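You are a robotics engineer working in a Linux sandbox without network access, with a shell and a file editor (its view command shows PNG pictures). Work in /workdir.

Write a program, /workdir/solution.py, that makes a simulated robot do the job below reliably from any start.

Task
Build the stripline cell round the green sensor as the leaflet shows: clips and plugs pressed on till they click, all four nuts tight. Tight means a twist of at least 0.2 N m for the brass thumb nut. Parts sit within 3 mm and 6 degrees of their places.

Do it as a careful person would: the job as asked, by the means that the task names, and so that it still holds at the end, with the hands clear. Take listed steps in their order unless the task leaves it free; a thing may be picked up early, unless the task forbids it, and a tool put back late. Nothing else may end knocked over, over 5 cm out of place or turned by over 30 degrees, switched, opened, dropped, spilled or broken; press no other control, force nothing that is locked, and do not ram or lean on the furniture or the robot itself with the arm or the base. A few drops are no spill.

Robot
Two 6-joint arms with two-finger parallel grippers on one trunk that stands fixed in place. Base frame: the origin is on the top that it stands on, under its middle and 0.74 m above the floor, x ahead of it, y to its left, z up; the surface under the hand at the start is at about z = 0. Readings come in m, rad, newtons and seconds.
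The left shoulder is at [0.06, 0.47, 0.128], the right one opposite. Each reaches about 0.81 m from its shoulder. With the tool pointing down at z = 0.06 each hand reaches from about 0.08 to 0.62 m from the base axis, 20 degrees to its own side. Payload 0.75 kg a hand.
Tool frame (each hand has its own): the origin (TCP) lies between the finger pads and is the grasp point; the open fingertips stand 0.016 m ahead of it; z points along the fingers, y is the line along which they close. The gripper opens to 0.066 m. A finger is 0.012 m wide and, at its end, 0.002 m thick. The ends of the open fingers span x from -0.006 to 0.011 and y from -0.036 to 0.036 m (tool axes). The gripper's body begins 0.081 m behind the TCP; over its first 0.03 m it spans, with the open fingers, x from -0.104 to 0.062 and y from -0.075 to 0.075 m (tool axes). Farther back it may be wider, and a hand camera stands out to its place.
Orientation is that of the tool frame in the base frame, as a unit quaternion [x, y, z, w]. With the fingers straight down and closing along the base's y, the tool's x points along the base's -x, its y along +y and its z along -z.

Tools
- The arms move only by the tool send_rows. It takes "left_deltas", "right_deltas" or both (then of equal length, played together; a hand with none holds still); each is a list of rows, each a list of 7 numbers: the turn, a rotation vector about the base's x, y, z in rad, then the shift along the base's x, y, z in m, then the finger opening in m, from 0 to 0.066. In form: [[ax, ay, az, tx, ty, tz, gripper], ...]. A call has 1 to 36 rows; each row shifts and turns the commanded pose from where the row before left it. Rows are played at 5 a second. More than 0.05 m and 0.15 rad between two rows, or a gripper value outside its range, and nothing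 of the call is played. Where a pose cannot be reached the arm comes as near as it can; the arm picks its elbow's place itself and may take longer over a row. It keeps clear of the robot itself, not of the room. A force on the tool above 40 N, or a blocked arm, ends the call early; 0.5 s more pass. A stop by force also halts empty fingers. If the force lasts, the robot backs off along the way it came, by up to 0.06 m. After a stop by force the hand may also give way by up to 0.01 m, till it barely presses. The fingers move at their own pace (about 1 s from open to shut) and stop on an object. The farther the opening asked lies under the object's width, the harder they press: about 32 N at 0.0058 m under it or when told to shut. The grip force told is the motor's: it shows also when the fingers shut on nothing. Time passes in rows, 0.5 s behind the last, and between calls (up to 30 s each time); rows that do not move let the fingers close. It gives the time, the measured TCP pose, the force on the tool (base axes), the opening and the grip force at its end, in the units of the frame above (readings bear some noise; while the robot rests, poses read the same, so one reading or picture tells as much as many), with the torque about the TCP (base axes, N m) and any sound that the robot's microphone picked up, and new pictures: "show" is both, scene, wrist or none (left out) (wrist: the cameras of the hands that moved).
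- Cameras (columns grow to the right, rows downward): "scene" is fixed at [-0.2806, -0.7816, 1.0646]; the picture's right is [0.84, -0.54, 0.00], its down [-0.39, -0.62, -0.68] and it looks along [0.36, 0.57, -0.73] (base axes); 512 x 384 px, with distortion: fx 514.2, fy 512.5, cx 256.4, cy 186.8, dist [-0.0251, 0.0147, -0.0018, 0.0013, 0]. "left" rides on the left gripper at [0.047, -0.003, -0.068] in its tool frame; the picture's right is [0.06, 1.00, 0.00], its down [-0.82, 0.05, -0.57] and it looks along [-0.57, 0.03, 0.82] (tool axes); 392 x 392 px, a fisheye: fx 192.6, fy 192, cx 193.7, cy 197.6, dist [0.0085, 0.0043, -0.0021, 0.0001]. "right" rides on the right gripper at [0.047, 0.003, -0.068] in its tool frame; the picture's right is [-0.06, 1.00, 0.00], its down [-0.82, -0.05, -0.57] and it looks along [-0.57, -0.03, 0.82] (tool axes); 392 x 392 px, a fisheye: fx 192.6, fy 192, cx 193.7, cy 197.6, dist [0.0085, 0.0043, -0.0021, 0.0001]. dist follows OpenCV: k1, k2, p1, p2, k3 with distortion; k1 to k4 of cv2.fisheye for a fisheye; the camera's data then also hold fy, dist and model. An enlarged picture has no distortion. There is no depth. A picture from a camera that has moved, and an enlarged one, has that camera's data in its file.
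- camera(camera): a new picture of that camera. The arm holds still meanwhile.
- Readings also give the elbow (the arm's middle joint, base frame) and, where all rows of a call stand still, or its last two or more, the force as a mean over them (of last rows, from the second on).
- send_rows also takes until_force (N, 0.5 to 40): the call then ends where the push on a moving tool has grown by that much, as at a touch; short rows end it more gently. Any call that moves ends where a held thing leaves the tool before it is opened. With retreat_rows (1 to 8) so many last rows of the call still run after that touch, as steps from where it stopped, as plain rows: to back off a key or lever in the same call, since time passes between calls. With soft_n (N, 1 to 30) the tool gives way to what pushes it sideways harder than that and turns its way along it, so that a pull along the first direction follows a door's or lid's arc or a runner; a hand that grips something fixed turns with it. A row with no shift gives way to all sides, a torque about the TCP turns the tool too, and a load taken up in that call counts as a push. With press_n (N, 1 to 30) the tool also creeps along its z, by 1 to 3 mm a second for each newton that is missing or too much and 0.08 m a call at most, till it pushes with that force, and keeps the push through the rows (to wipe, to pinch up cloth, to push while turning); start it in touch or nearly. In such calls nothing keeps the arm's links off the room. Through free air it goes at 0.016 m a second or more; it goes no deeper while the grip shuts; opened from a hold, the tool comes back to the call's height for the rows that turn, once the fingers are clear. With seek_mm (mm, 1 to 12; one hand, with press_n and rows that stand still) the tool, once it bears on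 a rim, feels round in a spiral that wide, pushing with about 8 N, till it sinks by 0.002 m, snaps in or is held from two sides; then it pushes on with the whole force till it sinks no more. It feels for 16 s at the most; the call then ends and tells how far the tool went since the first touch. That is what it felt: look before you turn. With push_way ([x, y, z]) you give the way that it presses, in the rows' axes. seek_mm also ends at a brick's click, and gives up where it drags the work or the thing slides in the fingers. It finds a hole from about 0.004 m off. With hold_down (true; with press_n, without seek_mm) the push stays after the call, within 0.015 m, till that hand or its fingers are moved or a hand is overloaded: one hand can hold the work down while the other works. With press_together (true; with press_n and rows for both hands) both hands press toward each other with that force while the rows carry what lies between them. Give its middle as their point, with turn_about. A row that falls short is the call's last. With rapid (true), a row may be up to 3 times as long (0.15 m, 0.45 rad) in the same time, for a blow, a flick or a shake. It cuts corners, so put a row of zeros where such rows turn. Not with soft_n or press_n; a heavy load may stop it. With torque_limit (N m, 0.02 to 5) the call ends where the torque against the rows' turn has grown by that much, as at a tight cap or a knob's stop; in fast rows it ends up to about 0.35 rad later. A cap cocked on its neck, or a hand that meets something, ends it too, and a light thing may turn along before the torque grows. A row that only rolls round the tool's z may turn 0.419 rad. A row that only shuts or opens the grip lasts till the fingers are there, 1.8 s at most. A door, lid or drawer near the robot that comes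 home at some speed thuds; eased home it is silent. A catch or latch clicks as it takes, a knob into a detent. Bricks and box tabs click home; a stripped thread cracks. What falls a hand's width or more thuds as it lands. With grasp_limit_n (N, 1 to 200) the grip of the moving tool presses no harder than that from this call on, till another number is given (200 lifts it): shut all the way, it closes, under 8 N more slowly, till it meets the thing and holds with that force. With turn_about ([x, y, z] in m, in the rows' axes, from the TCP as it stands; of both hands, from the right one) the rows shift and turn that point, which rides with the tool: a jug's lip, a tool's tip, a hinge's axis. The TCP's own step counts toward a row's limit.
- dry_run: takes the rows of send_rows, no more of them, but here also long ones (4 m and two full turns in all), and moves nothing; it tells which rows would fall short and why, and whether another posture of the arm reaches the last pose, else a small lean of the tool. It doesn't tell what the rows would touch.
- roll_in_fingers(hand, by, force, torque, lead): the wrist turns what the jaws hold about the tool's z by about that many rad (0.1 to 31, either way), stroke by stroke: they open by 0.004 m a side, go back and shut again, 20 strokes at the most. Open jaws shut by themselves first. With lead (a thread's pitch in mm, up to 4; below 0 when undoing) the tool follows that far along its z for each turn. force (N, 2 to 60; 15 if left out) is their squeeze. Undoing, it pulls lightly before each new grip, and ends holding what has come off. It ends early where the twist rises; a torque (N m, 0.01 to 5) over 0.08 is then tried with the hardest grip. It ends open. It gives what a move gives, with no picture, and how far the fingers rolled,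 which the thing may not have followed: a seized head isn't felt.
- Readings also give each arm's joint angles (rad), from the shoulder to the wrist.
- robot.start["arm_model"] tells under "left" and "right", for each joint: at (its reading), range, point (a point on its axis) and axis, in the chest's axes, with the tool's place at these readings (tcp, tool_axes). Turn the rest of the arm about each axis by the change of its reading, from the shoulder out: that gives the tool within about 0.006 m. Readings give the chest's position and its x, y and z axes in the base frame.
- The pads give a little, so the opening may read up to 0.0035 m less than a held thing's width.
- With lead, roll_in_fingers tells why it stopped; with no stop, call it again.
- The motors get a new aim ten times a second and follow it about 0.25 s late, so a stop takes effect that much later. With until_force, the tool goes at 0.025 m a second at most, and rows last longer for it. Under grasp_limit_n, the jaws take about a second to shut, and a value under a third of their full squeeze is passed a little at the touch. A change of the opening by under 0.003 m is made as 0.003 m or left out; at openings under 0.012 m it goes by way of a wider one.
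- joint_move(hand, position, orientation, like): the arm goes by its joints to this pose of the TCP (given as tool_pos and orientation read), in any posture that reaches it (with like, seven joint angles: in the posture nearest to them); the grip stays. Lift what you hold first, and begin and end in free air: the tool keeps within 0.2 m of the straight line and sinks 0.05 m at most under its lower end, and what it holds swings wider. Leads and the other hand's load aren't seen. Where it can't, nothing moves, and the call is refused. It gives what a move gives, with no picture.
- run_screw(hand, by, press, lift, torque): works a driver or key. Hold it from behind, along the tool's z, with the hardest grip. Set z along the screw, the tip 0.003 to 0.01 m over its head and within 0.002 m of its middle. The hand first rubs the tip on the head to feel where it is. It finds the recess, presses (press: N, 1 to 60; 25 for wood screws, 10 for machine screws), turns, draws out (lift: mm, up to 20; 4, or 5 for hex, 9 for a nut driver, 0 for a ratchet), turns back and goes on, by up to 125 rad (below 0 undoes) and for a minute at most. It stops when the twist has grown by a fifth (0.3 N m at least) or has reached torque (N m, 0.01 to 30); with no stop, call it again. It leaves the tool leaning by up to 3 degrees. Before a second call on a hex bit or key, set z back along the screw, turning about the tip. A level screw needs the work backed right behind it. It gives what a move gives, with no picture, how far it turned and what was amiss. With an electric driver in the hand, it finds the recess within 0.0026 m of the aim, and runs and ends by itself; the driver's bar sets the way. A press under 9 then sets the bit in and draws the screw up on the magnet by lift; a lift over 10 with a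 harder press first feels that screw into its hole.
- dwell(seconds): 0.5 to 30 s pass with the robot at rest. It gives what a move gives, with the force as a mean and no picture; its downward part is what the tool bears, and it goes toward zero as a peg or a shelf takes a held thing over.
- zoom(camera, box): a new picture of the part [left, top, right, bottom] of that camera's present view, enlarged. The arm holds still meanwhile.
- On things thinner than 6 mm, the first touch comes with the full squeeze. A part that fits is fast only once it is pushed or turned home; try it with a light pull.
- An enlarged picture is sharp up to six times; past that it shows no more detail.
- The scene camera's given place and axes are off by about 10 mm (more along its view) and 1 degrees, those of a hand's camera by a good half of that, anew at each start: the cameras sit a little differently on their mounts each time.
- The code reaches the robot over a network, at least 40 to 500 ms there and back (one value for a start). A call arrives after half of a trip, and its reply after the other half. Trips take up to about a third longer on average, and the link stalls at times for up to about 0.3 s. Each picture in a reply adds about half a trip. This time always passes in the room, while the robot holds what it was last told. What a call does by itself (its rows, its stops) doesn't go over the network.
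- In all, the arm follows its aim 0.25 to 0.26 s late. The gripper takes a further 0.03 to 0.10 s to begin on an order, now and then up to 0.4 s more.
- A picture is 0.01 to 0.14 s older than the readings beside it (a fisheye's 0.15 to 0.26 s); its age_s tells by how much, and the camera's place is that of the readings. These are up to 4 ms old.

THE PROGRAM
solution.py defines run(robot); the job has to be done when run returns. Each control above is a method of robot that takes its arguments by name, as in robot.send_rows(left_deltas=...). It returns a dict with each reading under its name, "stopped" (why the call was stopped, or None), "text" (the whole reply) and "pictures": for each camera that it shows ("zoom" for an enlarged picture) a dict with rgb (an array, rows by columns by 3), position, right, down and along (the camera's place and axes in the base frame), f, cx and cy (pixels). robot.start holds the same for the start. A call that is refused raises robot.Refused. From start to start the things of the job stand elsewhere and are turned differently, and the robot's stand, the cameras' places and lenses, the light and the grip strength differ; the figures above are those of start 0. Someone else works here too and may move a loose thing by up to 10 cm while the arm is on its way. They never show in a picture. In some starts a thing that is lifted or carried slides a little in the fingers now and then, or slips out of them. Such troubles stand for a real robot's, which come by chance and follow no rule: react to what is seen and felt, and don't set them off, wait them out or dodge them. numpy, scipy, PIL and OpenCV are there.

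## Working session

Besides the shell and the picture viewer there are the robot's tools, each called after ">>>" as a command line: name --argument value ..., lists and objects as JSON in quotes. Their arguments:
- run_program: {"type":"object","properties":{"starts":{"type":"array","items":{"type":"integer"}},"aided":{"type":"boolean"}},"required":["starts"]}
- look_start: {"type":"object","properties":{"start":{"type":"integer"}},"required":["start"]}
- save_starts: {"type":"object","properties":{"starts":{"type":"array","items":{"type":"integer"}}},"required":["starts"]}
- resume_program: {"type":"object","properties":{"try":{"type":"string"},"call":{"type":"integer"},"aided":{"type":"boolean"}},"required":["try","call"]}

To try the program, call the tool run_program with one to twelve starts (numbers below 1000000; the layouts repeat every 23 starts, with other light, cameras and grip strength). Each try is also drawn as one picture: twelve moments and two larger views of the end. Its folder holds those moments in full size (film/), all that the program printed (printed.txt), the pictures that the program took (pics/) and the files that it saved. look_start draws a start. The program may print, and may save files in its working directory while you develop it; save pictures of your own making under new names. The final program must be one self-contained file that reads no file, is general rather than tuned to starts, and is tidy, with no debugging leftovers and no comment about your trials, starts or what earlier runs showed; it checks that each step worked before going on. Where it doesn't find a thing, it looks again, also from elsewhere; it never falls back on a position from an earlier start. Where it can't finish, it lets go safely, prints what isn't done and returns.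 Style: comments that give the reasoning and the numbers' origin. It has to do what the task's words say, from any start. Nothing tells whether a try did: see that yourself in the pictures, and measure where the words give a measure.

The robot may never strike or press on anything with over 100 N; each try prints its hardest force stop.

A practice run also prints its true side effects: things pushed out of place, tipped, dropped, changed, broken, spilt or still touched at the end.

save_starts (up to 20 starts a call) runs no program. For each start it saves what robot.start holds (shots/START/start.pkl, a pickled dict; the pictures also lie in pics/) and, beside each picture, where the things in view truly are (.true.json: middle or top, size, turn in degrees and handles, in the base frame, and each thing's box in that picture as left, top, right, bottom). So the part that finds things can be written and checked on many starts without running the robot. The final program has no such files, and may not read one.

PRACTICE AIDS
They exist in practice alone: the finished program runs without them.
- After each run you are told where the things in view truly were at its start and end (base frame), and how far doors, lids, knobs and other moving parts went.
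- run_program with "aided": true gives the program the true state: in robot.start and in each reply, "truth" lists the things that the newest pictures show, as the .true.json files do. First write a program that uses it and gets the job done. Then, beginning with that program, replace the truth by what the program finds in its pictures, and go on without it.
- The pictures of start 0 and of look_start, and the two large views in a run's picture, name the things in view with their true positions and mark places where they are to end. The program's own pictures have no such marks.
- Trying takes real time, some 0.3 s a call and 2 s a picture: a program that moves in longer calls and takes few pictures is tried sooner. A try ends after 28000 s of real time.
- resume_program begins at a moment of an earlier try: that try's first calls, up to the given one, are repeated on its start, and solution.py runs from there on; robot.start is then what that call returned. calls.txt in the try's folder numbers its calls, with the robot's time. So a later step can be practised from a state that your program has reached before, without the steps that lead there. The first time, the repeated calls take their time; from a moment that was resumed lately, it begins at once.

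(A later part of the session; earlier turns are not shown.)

View /workdir/runs/069_start301/film.png

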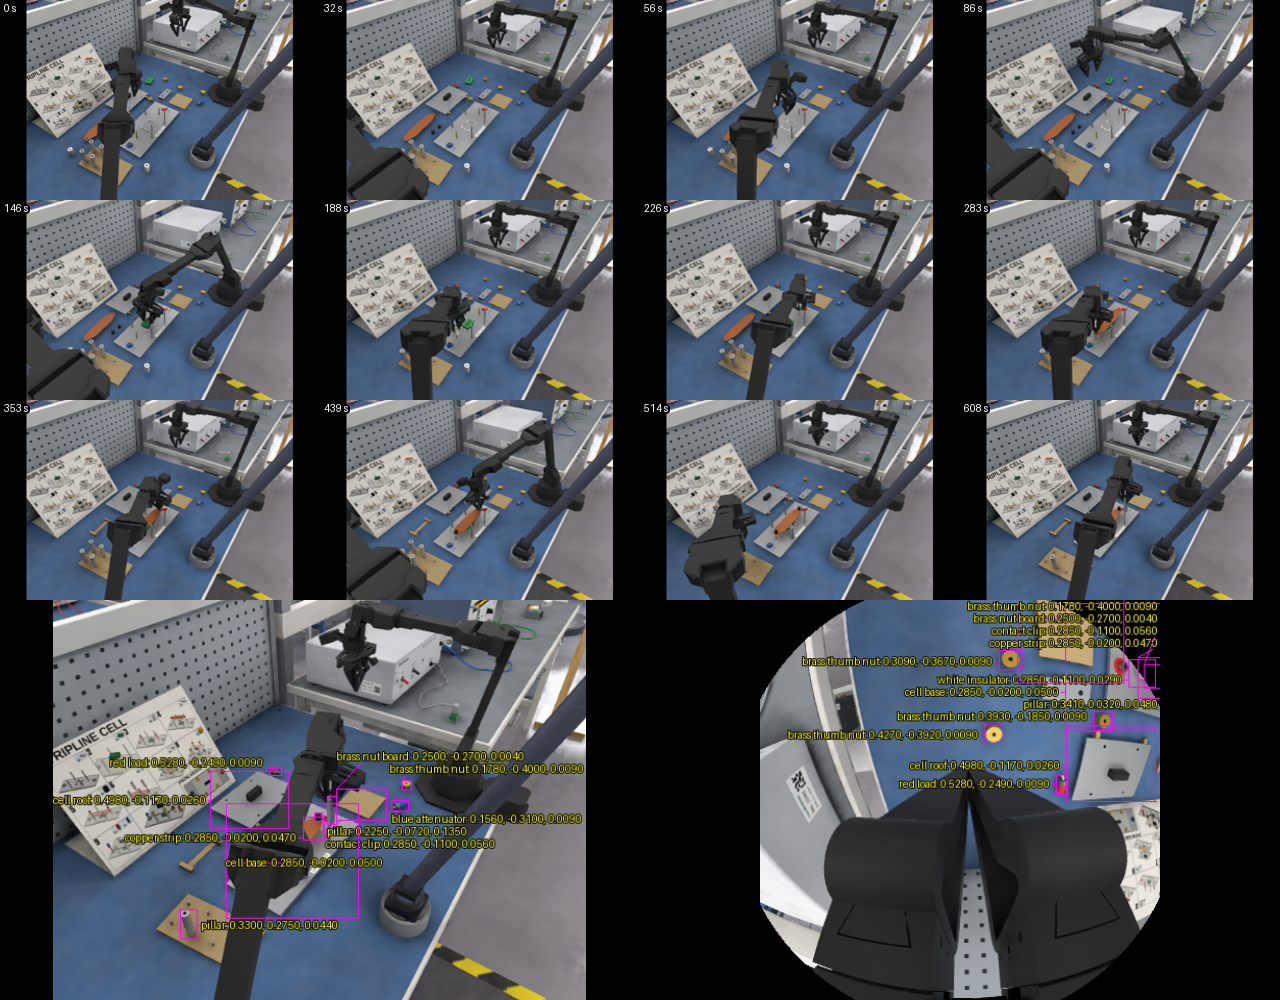

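```bash
cd /workdir && cat src/50_kin.py src/60_arm.py
```

```text
# ---------------------------------------------------------------------------------------------
# Kinematics

JOINTS = [0, 1, 3, 4, 5, 6]                              # the third of the seven readings is no joint


class Chain:
    """The arm as its motors know it: waist, shoulder, elbow, and a wrist whose three axes meet."""

    def __init__(self, model, chest):
        shoulder, elbow, wrist = np.array(model["point"])[[1, 3, 5]]
        self.shoulder = shoulder + chest
        self.lengths = norm(elbow - shoulder), norm(wrist - elbow), norm(model["tcp"] - wrist)
        self.limits = np.array(model["range"])[JOINTS]
        sense = model["axis"][0][2]                      # the left arm is the right one's mirror image
        self.senses = np.array([sense, 1, 1, sense, 1, sense])
        outward = about(Z, sense * model["at"][0]) @ X
        self.bend = np.arctan2((elbow - shoulder) @ outward, (elbow - shoulder)[2]) - model["at"][1]

    def links(self, q):
        """Elbow, wrist and tool pose."""
        a = np.moveaxis(q * self.senses, -1, 0)
        waist = about(Z, a[0])
        elbow = self.shoulder + self.lengths[0] * (waist @ about(Y, a[1] + self.bend))[..., 2]
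        forearm = waist @ about(Y, a[1] + a[2])
        wrist = elbow + self.lengths[1] * forearm[..., 2]
        R = forearm @ about(Z, a[3]) @ about(Y, a[4]) @ about(Z, a[5])
        return elbow, wrist, frame(R, wrist + self.lengths[2] * R[..., 2])

    def pose(self, q):
        return self.links(q)[2]

    def levers(self, q):
        """How far out the tool is from each of the joints that bear its weight: shoulder, elbow and wrist."""
        pitches = np.stack([q[..., 1] + self.bend, q[..., 1] + q[..., 2], q[..., 1] + q[..., 2] + q[..., 4]], -1)
        return np.cumsum((np.sin(pitches) * self.lengths)[..., ::-1], -1)[..., ::-1] @ np.eye(6)[[1, 2, 4]]

    def solve(self, T):
        """Joint angles with the elbow up and the wrist bent down. Out of reach, the elbow is straight."""
        upper, fore, hand = self.lengths
        d = T[..., :3, 3] - hand * T[..., :3, 2] - self.shoulder
        waist, out, far = np.arctan2(d[..., 1], d[..., 0]), np.hypot(d[..., 0], d[..., 1]), norm(d, axis=-1)
        cosine = np.clip((upper**2 + far**2 - fore**2) / (2 * upper * far), -1, 1)
        first = np.arctan2(out, d[..., 2]) - np.arccos(cosine)
        second = np.arctan2(out - upper * np.sin(first), d[..., 2] - upper * np.cos(first))
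        W = np.swapaxes(about(Z, waist) @ about(Y, second), -1, -2) @ T[..., :3, :3]
        return self.senses * np.stack([waist, first - self.bend, second - first + self.bend,
                                       np.arctan2(W[..., 1, 2], W[..., 0, 2]), np.arccos(np.clip(W[..., 2, 2], -1, 1)),
                                       np.arctan2(W[..., 2, 1], -W[..., 2, 0])], -1)

    def room(self, q):
        """How far the joints are from their ends, a stretched elbow or a straight wrist (rad; below 0: beyond)."""
        ends = np.minimum(q - self.limits[:, 0], self.limits[:, 1] - q).min(-1) - 0.03
        return np.min([ends, q[..., 2] - self.bend - 0.3, q[..., 4] - 0.3, 2.0 - np.abs(q[..., 3])], 0)

    def refine(self, q, spread, read):
        """Joint angles that are known to within `spread`, refined by a tool pose that was read to 0.1 mm."""
        misses = gap(self.pose(q + 1e-5 * np.eye(7, 6, -1)), read) / np.repeat([0.08 * MM, 0.0008], 3)
        J = (misses[1:] - misses[0]).T / 1e-5
        return q - np.linalg.solve(J.T @ J + np.eye(6) / spread**2, J.T @ misses[0])


class Bent:
    """The arm as it truly is: the chain with its errors, which are learnt from views of the base plate."""
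    # Standard deviations: joint zeros; the base's shift and tilt; joint scales; sag of the shoulder,
    # elbow and wrist for each metre of lever; the hand's shift and turn on the wrist.
    SIGMAS = np.r_[0.03, 0.02, 0.02, 0.07, 0.05, 0.03, [3 * MM] * 3, 0.01, 0.01, 0.001,
                   [0.005] * 5, 0.01, 0.01, 0.02, 0.7 * MM, 0.7 * MM, 1.5 * MM, 0.003, 0.003, 0.001]
    MIDDLE = np.array([1.0, 0.4, 1.2, 0.0, 1.5])        # a posture over the bench

    def __init__(self, chain, errors=np.zeros(len(SIGMAS))):
        self.chain, self.errors = chain, errors
        self.base = nudged(frame(p=chain.shoulder), errors[6:12]) @ frame(p=-chain.shoulder)
        self.hand = nudged(frame(), errors[20:26])

    def _slip(self, q):
        e = self.errors
        slip = np.zeros_like(q) + e[:6]
        slip[..., :5] += e[12:17] * (q[..., :5] - self.MIDDLE)
        return slip + self.chain.levers(q) * (e[17:20] @ np.eye(6)[[1, 2, 4]])

    def pose(self, q):
        return self.base @ self.chain.pose(q + self._slip(q)) @ self.hand

    def solve(self, T):
        true = self.chain.solve(inverse(self.base) @ T @ inverse(self.hand))
        return true - self._slip(true - self._slip(true))


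# ---------------------------------------------------------------------------------------------
# Moving an arm and looking with it

OPEN = 0.066
CHEST = np.array([0, 0, 0.128])                          # level with the shoulders


class Trouble(Exception):
    """A step went wrong in a way that a new look and a new try may put right."""


def pointing(yaw, lean=np.zeros(3)):
    """Tool axes with the fingers down, turned about the vertical, then by the rotation vector `lean`."""
    return turn(lean) @ about(Z, yaw) @ about(Y, np.pi)


class Arm:
    # Friction lets each joint rest this far to either side of its command (measured by small reversals).
    PLAY = np.array([4, 12, 7, 2, 1.5, 4]) * 0.001
    SAG = np.array([0, 0.04, 0.03, 0, 0.02, 0])          # rad that a joint hangs under its command, per metre of lever
    STIFFNESS = np.array([43, 265, 227, 78, 37, 10])     # N m per rad off its command, from the readings under load
    # The robot keeps a hand off that arm's foot. As fitted to what dry_run tells, these points of the hand stay
    # this far from a point 28 mm over the middle of the foot.
    GUARDS = np.array([(1, 32, 6, 124), (1, -32, 6, 124), (-5, 30, -77, 164), (-5, -30, -77, 164),
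                       (-67, 0, -96, 141), (60, 0, -89, 114)]) * MM

    def __init__(self, robot, side):
        self.robot, self.side = robot, side
        self.sign = 1 if side == "left" else -1
        self.chain = Chain(robot.start["arm_model"][side], CHEST)
        self.bent = Bent(self.chain)
        self.trim = frame()                              # what the last look found the model to be off by, here
        self.grip = OPEN
        self.held = None                                 # the part in the fingers, with its pose in the tool frame
        self.shunned = []                                # tool poses at which something went wrong
        self.clicks = 0
        self.note(robot.start)
        self.aim = self.q - self.sag(self.q)             # the robot's command, in joint angles
        self.pull = self.q                               # where that would bring them, but for friction or a touch
        first = robot.start["pictures"][side]
        self.gains = Picture(first).balance()
        self.told_mount = inverse(self.chain.pose(self.q)) @ told_pose(first)
        self.mount = fit_mount(Picture(first, self.gains), self.told_mount, self.width)

    def note(self, reply):
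        def read(name):
            return reply[f"{self.side}_{name}"]
        tool = frame(Rotation.from_quat(read("orientation")).as_matrix(), read("tool_pos"))
        self.q = self.chain.refine(np.array(read("joint angles"))[JOINTS], 0.0005, tool)      # read to 1 mrad
        self.width, self.force = read("gripper_width"), np.array(read("wrist_force"))
        self.twist = -(read("wrist_torque") @ tool[:3, 2])      # against a turn about the tool's z
        heard = " ".join(re.findall("heard:.*", reply["text"]))
        self.clicks += heard.count("snap") + heard.count("click") - heard.count("pop")      # a pop: it came off again
        return reply

    @property
    def pose(self):
        return self.trim @ self.bent.pose(self.q)

    @contextlib.contextmanager
    def trying(self, pose):
        """If the work at this tool pose runs into trouble, shun that pose from then on."""
        try:
            yield
        except Trouble:
            self.shunned.append(pose)
            raise

    def load(self, tool):
        """What the fingers hold, as it stands with the tool at this pose."""
        return [self.held.moved(tool @ self.held.pose)] if self.held else []

    def sag(self, q):
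        return self.SAG * self.chain.levers(q)

    def solve(self, T):
        return self.bent.solve(inverse(self.trim) @ T)

    def foot_room(self, q):
        """How far the hand is from where the robot would hold it back (m)."""
        guards = apply(self.chain.pose(q), self.GUARDS[:, :3]) - np.r_[self.chain.shoulder[:2], 28 * MM]
        return (norm(guards, axis=-1) - self.GUARDS[:, 3]).min(-1)

    def room(self, q):
        """How far a posture is from what the arm can't or mustn't do (rad; below 0: beyond)."""
        room = np.minimum(self.chain.room(q), self.foot_room(q) / 0.03)
        if self.side == "left":
            # A shelf stands just beside this arm's foot. When the upper arm, 0.3 m long and 0.04 m thick,
            # leans back, it has to stay over that foot.
            outward = (0.02 - 0.3 * np.sin(q[..., 1])) * np.sin(q[..., 0])
            room = np.minimum(room, (0.065 - outward) / 0.1)
        return room

    def link_points(self, q):
        """Points along the middle of the forearm and the wrist."""
        elbow, wrist, tool = self.chain.links(q)
        palm = tool[..., :3, 3] - 0.14 * tool[..., :3, 2]
        return np.stack([elbow + s * (wrist - elbow) for s in np.linspace(0, 1, 9)] + [(wrist + palm) / 2, palm], -2)

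    def send(self, rows, **options):
        rows = [[*map(float, np.r_[row[3:], row[:3]]), float(self.grip)] for row in rows]
        reply = self.note(self.robot.send_rows(**{f"{self.side}_deltas": rows}, **options))
        if reply["stopped"]:                             # the robot then takes its measured pose for the command
            self.aim, self.pull = self.q, self.q + self.sag(self.q)
        return reply

    def command(self, joints, rest, touching):
        """Pull the joints toward these angles, a row for each, and let `rest` more rows pass.

        In free air, a joint that ends a little farther than its play from there only shows an error of the model.
        When `touching` something, that distance is pressure, and the next move has to give it back.
        """
        aims = self.aim + (joints - self.pull) - (self.sag(joints) - self.sag(self.pull))
        poses, rows = self.chain.pose(np.vstack([self.aim, aims])), []
        for row in list(gap(poses[1:], poses[:-1])) + [np.zeros(6)] * rest:
            pieces = int(max(norm(row[:3]) / 0.048, norm(row[3:]) / 0.145)) + 1      # a row's limits: 0.05 and 0.15
            rows += [row / pieces] * pieces
        for i in range(0, len(rows), 36):
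            stopped = self.send(rows[i:i + 36])["stopped"]
            if stopped:
                raise Trouble(f"the {self.side} arm stopped: {stopped}")
        self.aim, self.pull = aims[-1], joints[-1] if touching else self.within_play(joints[-1])
        if not touching and np.abs(self.pull - joints[-1]).max() > 0.03:      # held back, by the robot or by a thing
            self.settle_aim()

    def within_play(self, q):
        return np.clip(q, self.q - self.PLAY, self.q + self.PLAY)

    @property
    def wrist(self):
        """How far the last joint is turned about the tool's z."""
        return self.q[5] * self.chain.senses[5]

    def roll(self, angle, **options):
        """Turn the last joint alone, about the tool's z; gives False if a stop cut that short."""
        axis = self.chain.pose(self.aim)[:3, 2]
        n = int(abs(angle) / 0.41) + 1                   # a row that only rolls may turn 0.419 rad
        if self.send([np.r_[0, 0, 0, axis * angle / n]] * n, **options)["stopped"]:
            return False
        step = np.eye(6)[5] * self.chain.senses[5] * angle
        self.aim, self.pull = self.aim + step, self.pull + step
        return True

    def settle_aim(self):
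        """Command outright the pose that keeps the arm where it is; a stop or a short move leaves that in doubt."""
        self.aim = self.q - self.sag(self.q)
        T = self.chain.pose(self.aim)
        with contextlib.suppress(self.robot.Refused):
            self.note(self.robot.joint_move(hand=self.side, position=T[:3, 3].tolist(),
                                            orientation=Rotation.from_matrix(T[:3, :3]).as_quat().tolist(),
                                            like=np.insert(self.aim, 2, 0).tolist()))
        self.pull = self.within_play(self.aim + self.sag(self.q))

    def follow(self, path, rest=1, touching=False):
        """Pass through these joint angles, and take up the play of each joint that turns back."""
        lag, ahead, commands = self.within_play(self.pull) - self.q, self.q, []
        for q in path:
            moves = np.abs(q - ahead) > 0.0006           # about the readings' own error
            lag = np.where(moves, self.PLAY * np.sign(q - ahead), lag)
            ahead = np.where(moves, q, ahead)
            commands.append(q + lag)
        self.command(np.array(commands), rest, touching)

    def bear(self, force, slide=np.zeros(3)):
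        """Push straight down with this force (N) on what the tool touches, and slide on it; with none, just ease off.

        A command that merely lies deeper would also push sideways, by a fifth of the force or more. So each
        joint is set off by just what its own share of the load takes, with 0.4 for the sliding friction.
        """
        _, J = derivative(lambda q: self.chain.pose(q)[:3, 3], self.q)
        load = force * (0.4 * unit(slide) - Z) @ J
        offset = load / self.STIFFNESS + self.solve(shifted(self.pose, slide)) - self.solve(self.pose)
        goal = self.q + offset + np.clip(offset, -self.PLAY, self.PLAY)
        rows = 2 + int(force / 6 + norm(slide) / MM)
        self.command(np.linspace(self.pull, goal, rows + 1)[1:], 2 if force else 0, True)

    def line(self, T, step=0.02, touching=False):
        """Go straight to T, by `step` a row; gives how far the tool ends above T."""
        start = self.pose
        way = gap(T, start)
        n = int(np.ceil(max(norm(way[:3]) / step, norm(way[3:]) / 0.1, 1)))
        self.follow(self.solve(nudged(start, np.outer(np.arange(1, n + 1) / n, way))), 1, touching)
        return self.pose[2, 3] - T[2, 3]

    def reach(self, T, aside, upright, step=0.01):
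        """Go to T, and correct till the tool is this near to it. Any move scatters by about 0.8 mm each way."""
        for _ in range(3):
            miss = (T - self.pose)[:3, 3]
            if abs(miss[2]) < upright and norm(miss[:2]) < aside:
                break
            self.line(T, step)

    def set_grip(self, opening):
        self.grip = opening
        self.send([np.zeros(6)])

    def feels(self, kind):
        """Whether the shut fingers are as far apart as this kind is wide; their pads give by about 1.3 mm."""
        return abs(self.width + 1.3 * MM - kind.width) < 3.5 * MM

    def joint_path(self, corners):
        """Joint angles along straight stretches between the corners, in rows of 35 mm and 0.11 rad at most."""
        path = []
        for a, b in zip(corners, corners[1:]):
            fine = np.linspace(a, b, 9)
            poses = self.chain.pose(fine)
            steps = gap(poses[1:], poses[:-1])
            n = 8 * max(norm(steps[:, :3], axis=1).max() / 0.035, norm(steps[:, 3:], axis=1).max() / 0.11)
            path += list(np.linspace(a, b, int(n) + 2)[1:])

    def view(self, data):
        """The joints creep a little after a move; the camera's place tells where they have got to."""
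        self.q = self.chain.refine(self.q, 0.01, told_pose(data) @ inverse(self.told_mount))
        return View(data, self)

    def look(self):
        return self.view(self.robot.camera(camera=self.side)["pictures"][self.side])

    def zoom(self, view, points):
        """An enlarged picture of the region round these points."""
        uv = view.project(points)
        middle = (uv.min(0) + uv.max(0)) / 2
        half = np.clip(0.5 * np.ptp(uv, axis=0).max() + 4, 33, 120)   # more than six times shows nothing new
        middle = np.clip(middle, half, view.size - half)
        region = [int(round(v)) for v in np.r_[middle - half, middle + half]]
        return self.view(self.robot.zoom(camera=self.side, box=region)["pictures"]["zoom"])

    def gaze(self, target, distance, R):
        """The tool pose with axes R that has the target well in view, above the fingers in the picture."""
        eye = target - distance * (R @ unit([-0.15, 0, 1]))
        return frame(R, eye - R @ self.mount[:3, 3])
```

```bash
cd /workdir && cat src/85_job.py; tail -40 runs/069_start22/calls.txt | tr '\n' ';' | cut -c1-1500
```

```text
# ---------------------------------------------------------------------------------------------
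# The job

class Worker:
    """Both arms at the bench: getting about and looking."""
    PLATE_SPOTS = np.array([(x, y, 0) for y in (0.03, 0.1, -0.04) for x in (0, -0.08, 0.08)])      # to look for it at

    def __init__(self, robot):
        self.robot = robot
        self.arms = [Arm(robot, side) for side in ("left", "right")]
        self.plate = Body(PLATE, flat(0.25, 0, PLATE_TOP))      # straight ahead, until it has been seen
        self.calibration = Calibration(self.arms, self.plate)
        self.bench = Bench(self.plate)
        self.parked = set()
        self.last_spot = self.plate.at                   # where a part was last handled, missed or lost

    def travel(self, arm, goal, but=(), rest=1):
        """Bring the tool to `goal` through free air, with the other arm out of the way."""
        for other in self.arms:
            if other is not arm:
                self.park(other)
        self.parked.discard(arm)
        self.go(arm, goal, but, rest)

    def go(self, arm, goal, but=(), rest=1):
        load = apply(arm.held.pose, arm.held.kind.points) if arm.held else np.zeros((0, 3))
        arm.trim = frame()
        for _ in range(2):
            path = route(arm, goal, self.bench.relief(but), load)
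            if path is None:
                break
            arm.follow(path, rest)
            if norm(gap(goal, arm.pose) / np.repeat([0.03, 0.25], 3)) < 1:
                return
        arm.shunned.append(goal)
        raise Trouble(f"the {arm.side} arm can't get where it is sent")

    def park(self, arm):
        """Wait before the arm's own foot, high over all parts and out of the other arm's way."""
        if arm not in self.parked:
            self.go(arm, frame(pointing(0), [0.38, arm.sign * 0.44, 0.24]), rest=0)
            self.parked.add(arm)

    def look_from(self, arm, tool):
        """A view from this tool pose, or None if the arm can't get there."""
        if arm.room(arm.solve(tool)) < 0:
            return None
        try:
            self.travel(arm, tool)
        except Trouble:
            return None
        return arm.look()

    def calibrate(self, arm):
        """Learn the arm's errors, and the plate's place, from views of the plate in five unlike postures."""
        def sight(spot, distance, yaw, lean):
            axes = pointing(arm.sign * yaw * DEG, np.array([arm.sign * lean[0], lean[1], 0]) * DEG)
            view = self.look_from(arm, arm.gaze(apply(self.plate.pose, spot * [1, arm.sign, 1]), distance, axes))
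            found = view and sight_plate(view, [self.plate], [])
            if found:
                views.append((view, inverse(self.plate.pose) @ found[0] @ inverse(view.mount)))
                self.calibration.add(arm, view.q, *found)
                self.calibration.solve()
                self.bench.set_easel(self.plate.pose @ flat(0.29, 0, -PLATE_TOP))      # behind it, till it is seen
            return found
        views = []
        if not any(sight(spot, 0.28, 0, (0, 0)) for spot in self.PLATE_SPOTS):
            raise Trouble("the base plate is nowhere to be seen")
        for y, yaw, lean in ((0.02, -50, (-20, 0)), (0.03, 60, (-10, 15)), (0.05, 0, (-10, -25)), (0.05, -110, (0, 0))):
            sight(np.array([0, y, 0]), 0.22, yaw, lean)
        return views

    def find_plate(self, arm):
        """Look for the plate from high above, in case it has been pushed far."""
        for spot in apply(self.plate.pose, self.PLATE_SPOTS * [1, arm.sign, 1]):
            view = self.look_from(arm, arm.gaze(spot, 0.3, pointing(0)))
            found = view and sight_plate(view, self.bench.cell, arm.load(view.tool))
            if found:
                return self.bench.move_plate(view.camera @ inverse(found[0]) @ self.plate.pose)

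    def follow_plate(self, arm, view):
        """The plate stands loose, and work on it may push it by some millimetres: fit its place to this view."""
        fits, prior = [], certainty(8 * MM, 8 * MM, 0.7 * MM, 0.002, 0.002, 0.04)
        for reach in (3, 8, 24):
            twin = copy.copy(view)
            fits.append((fit_camera(twin, self.bench.cell, arm.load(view.tool), prior, reach)[1], twin.camera))
        trust, camera = max(fits, key=lambda fit: fit[0])
        if trust < 0.4:
            self.find_plate(arm)
            raise Trouble("the base plate is not where it was")
        self.bench.move_plate(view.camera @ inverse(camera) @ self.plate.pose)

    def get_bearings(self):
        """Find the plate and the easel; gives the views that this took."""
        views = []
        for view, tool in [pair for arm in self.arms[::-1] for pair in self.calibrate(arm)]:
            view.tool = self.plate.pose @ tool
            views.append(view)
        foot = find_leaflet(views, self.plate)
        if foot is None:
            raise Trouble("the easel is not to be seen, so it could not be kept clear of")
        self.bench.set_easel(foot)
        return views

    def survey(self, yaw=0):
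        """Views of the whole bench, from near the easel to behind the arms' feet."""
        front, views = self.bench.easel[0].at[0], []
        for arm in sorted(self.arms, key=lambda arm: arm in self.parked):
            for x, y, z, lean in ((0.2, 0.1, 0.21, 25), (0.15, 0.2, 0.2, 20), (0.3, 0.3, 0.22, 0),
                                  (front - 0.15, 0.12, 0.21, -5), (front - 0.11, 0.3, 0.2, 0)):
                views.append(self.look_from(arm, frame(pointing(arm.sign * yaw, Y * lean * DEG), [x, arm.sign * y, z])))
        return [view for view in views if view]

    def views_of(self, spot, distance):
        """Views of this spot, one after another, with the fingers hiding another side of it in each."""
        arm = self.arms[bool(spot[1] < 0)]
        inward = unit((arm.chain.shoulder - spot) * [1, 1, 0])
        for side, lean, yaw in ((0, 0, 0), (70, 20, 110), (-70, 20, -110), (0, 25, 60), (180, 20, -60),
                                (30, 35, 0), (-30, 35, 0)):
            axes = pointing(yaw * DEG, np.cross(Z, about(Z, side * DEG) @ inward) * lean * DEG)
            view = self.look_from(arm, arm.gaze(spot, distance, axes))
            if view:
                yield arm, view

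    def look_round(self, spot):
        return [view for _, view in itertools.islice(self.views_of(spot * [1, 1, 0], 0.25), 3)]

    def examine(self, arm, part, view=None):
        """The part as it lies now, from close above it; None if it isn't there."""
        kind, others = part.kind, self.bench.bodies([part])
        view, self.last_spot = view or arm.look(), part.middle
        if not kind.large:
            view = arm.zoom(view, part.middle + (1.2 * part.radius + 6 * MM) * AROUND)
        seen = max((settle([view], part, others, reach * MM) for reach in (2.5, 6)), key=lambda fit: fit.trust)
        if not kind.large:                               # it may have been nudged, or lie otherwise than it seemed
            within = (0.4 * part.radius + 6 * MM) * view.scale(part.middle)
            near = norm(view.grid - view.project(part.middle), axis=-1) < within
            for level in (part.bottom, 0) if 7 * MM < part.bottom < 0.025 else (part.bottom,):
                rival = best_fit([view], guesses(view, kind, kind.rests, near, view.covered([]), [], level), others)
                if rival and rival.trust > max(seen.trust + 0.03, 0.45) and not self.bench.buried(rival):
                    seen = rival
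        if seen.trust < 0.3:
            return None
        return by_its_slots(view, seen) if kind is SENSOR else seen

    def take_stock(self):
        """Find the parts, and map what else lies on the bench."""
        self.bench.list_parts(self.get_bearings() + self.survey())

    def search(self, views, kind, supports):
        """Go to what these views show of this kind, till a close look bears it out; gives whether one did."""
        aslant = [about(Y, s * 45 * DEG) for s in SIGNS if kind is STRIP]      # fallen between the studs and the sensor
        for part in itertools.islice(self.bench.finds(views, kind, kind.rests + aslant, supports, 2), 6):
            for arm, view in itertools.islice(self.views_of(part.middle, 0.3 if kind.large else 0.19), 1):
                seen = self.examine(arm, part, view)
                if seen and not self.bench.buried(seen) and (kind.colour != GREY or stands_out(view, seen)):
                    self.bench.loose.append(seen)
                    self.bench.map_floor(views)
                    return True
            self.bench.phantoms.append(part)
        return False

    def fell_home(self, views, kind):
        """Whether these views show a part of this kind on an open seat; it may have slipped just above it."""
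        for seat in self.bench.open_seats(kind):
            part = self.bench.seated(kind, seat)
            seen = self.bench.borne_out(witnesses(views, part, self.bench.bodies()), part, 0.55)
            if seen:
                self.bench.loose.append(seen)
                return True
        return False

    def hunt(self, kind, spot):
        """Look for a part of this kind: round the spot where it may have got to, then all over from two sides."""
        bench, views, grey = self.bench, [], kind.colour == GREY
        for look in (lambda: self.look_round(spot), self.survey, lambda: self.survey(70 * DEG)):
            views += look()
            if self.search(views, kind, ()):
                return
            if not grey and (self.fell_home(views, kind) or self.search(views, kind, bench.supports())):
                return
        # Grey on the grey plate is hard to make out and easy to imagine, so it is looked for last.
        if grey and self.search(views, kind, bench.supports()):
            return
        bench.phantoms.clear()                           # a close look may have erred, or it passed for something else
        bench.list_parts(views)
        if not bench.lying(kind):
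            raise Trouble(f"no {kind.name} is to be seen")
1489 2276.7 s send_rows;1490 2277.8 s send_rows;1491 2278.8 s send_rows;1492 2279.9 s send_rows;1493 2280.9 s send_rows;1494 2281.9 s send_rows;1495 2283.0 s send_rows;1496 2284.1 s send_rows;1497 2285.0 s send_rows;1498 2286.2 s send_rows;1499 2287.2 s send_rows;1500 2288.2 s send_rows;1501 2289.3 s send_rows;1502 2290.3 s send_rows;1503 2291.3 s send_rows;1504 2292.6 s send_rows;1505 2293.6 s send_rows;1506 2294.6 s send_rows;1507 2296.0 s send_rows;1508 2297.3 s send_rows;1509 2298.3 s send_rows;1510 2299.3 s send_rows;1511 2300.4 s send_rows;1512 2301.4 s send_rows;1513 2302.4 s send_rows;1514 2303.5 s send_rows;1515 2304.6 s send_rows;1516 2305.5 s send_rows;1517 2313.8 s send_rows;1518 2315.2 s send_rows;1519 2316.0 s joint_move;1520 2316.1 s camera;1521 2316.2 s zoom;1522 2318.1 s send_rows;1523 2319.2 s send_rows;1524 2320.6 s send_rows;1525 2322.0 s send_rows;1526 2323.1 s send_rows;1527 2324.3 s send_rows;1528 2330.8 s send_rows;
```

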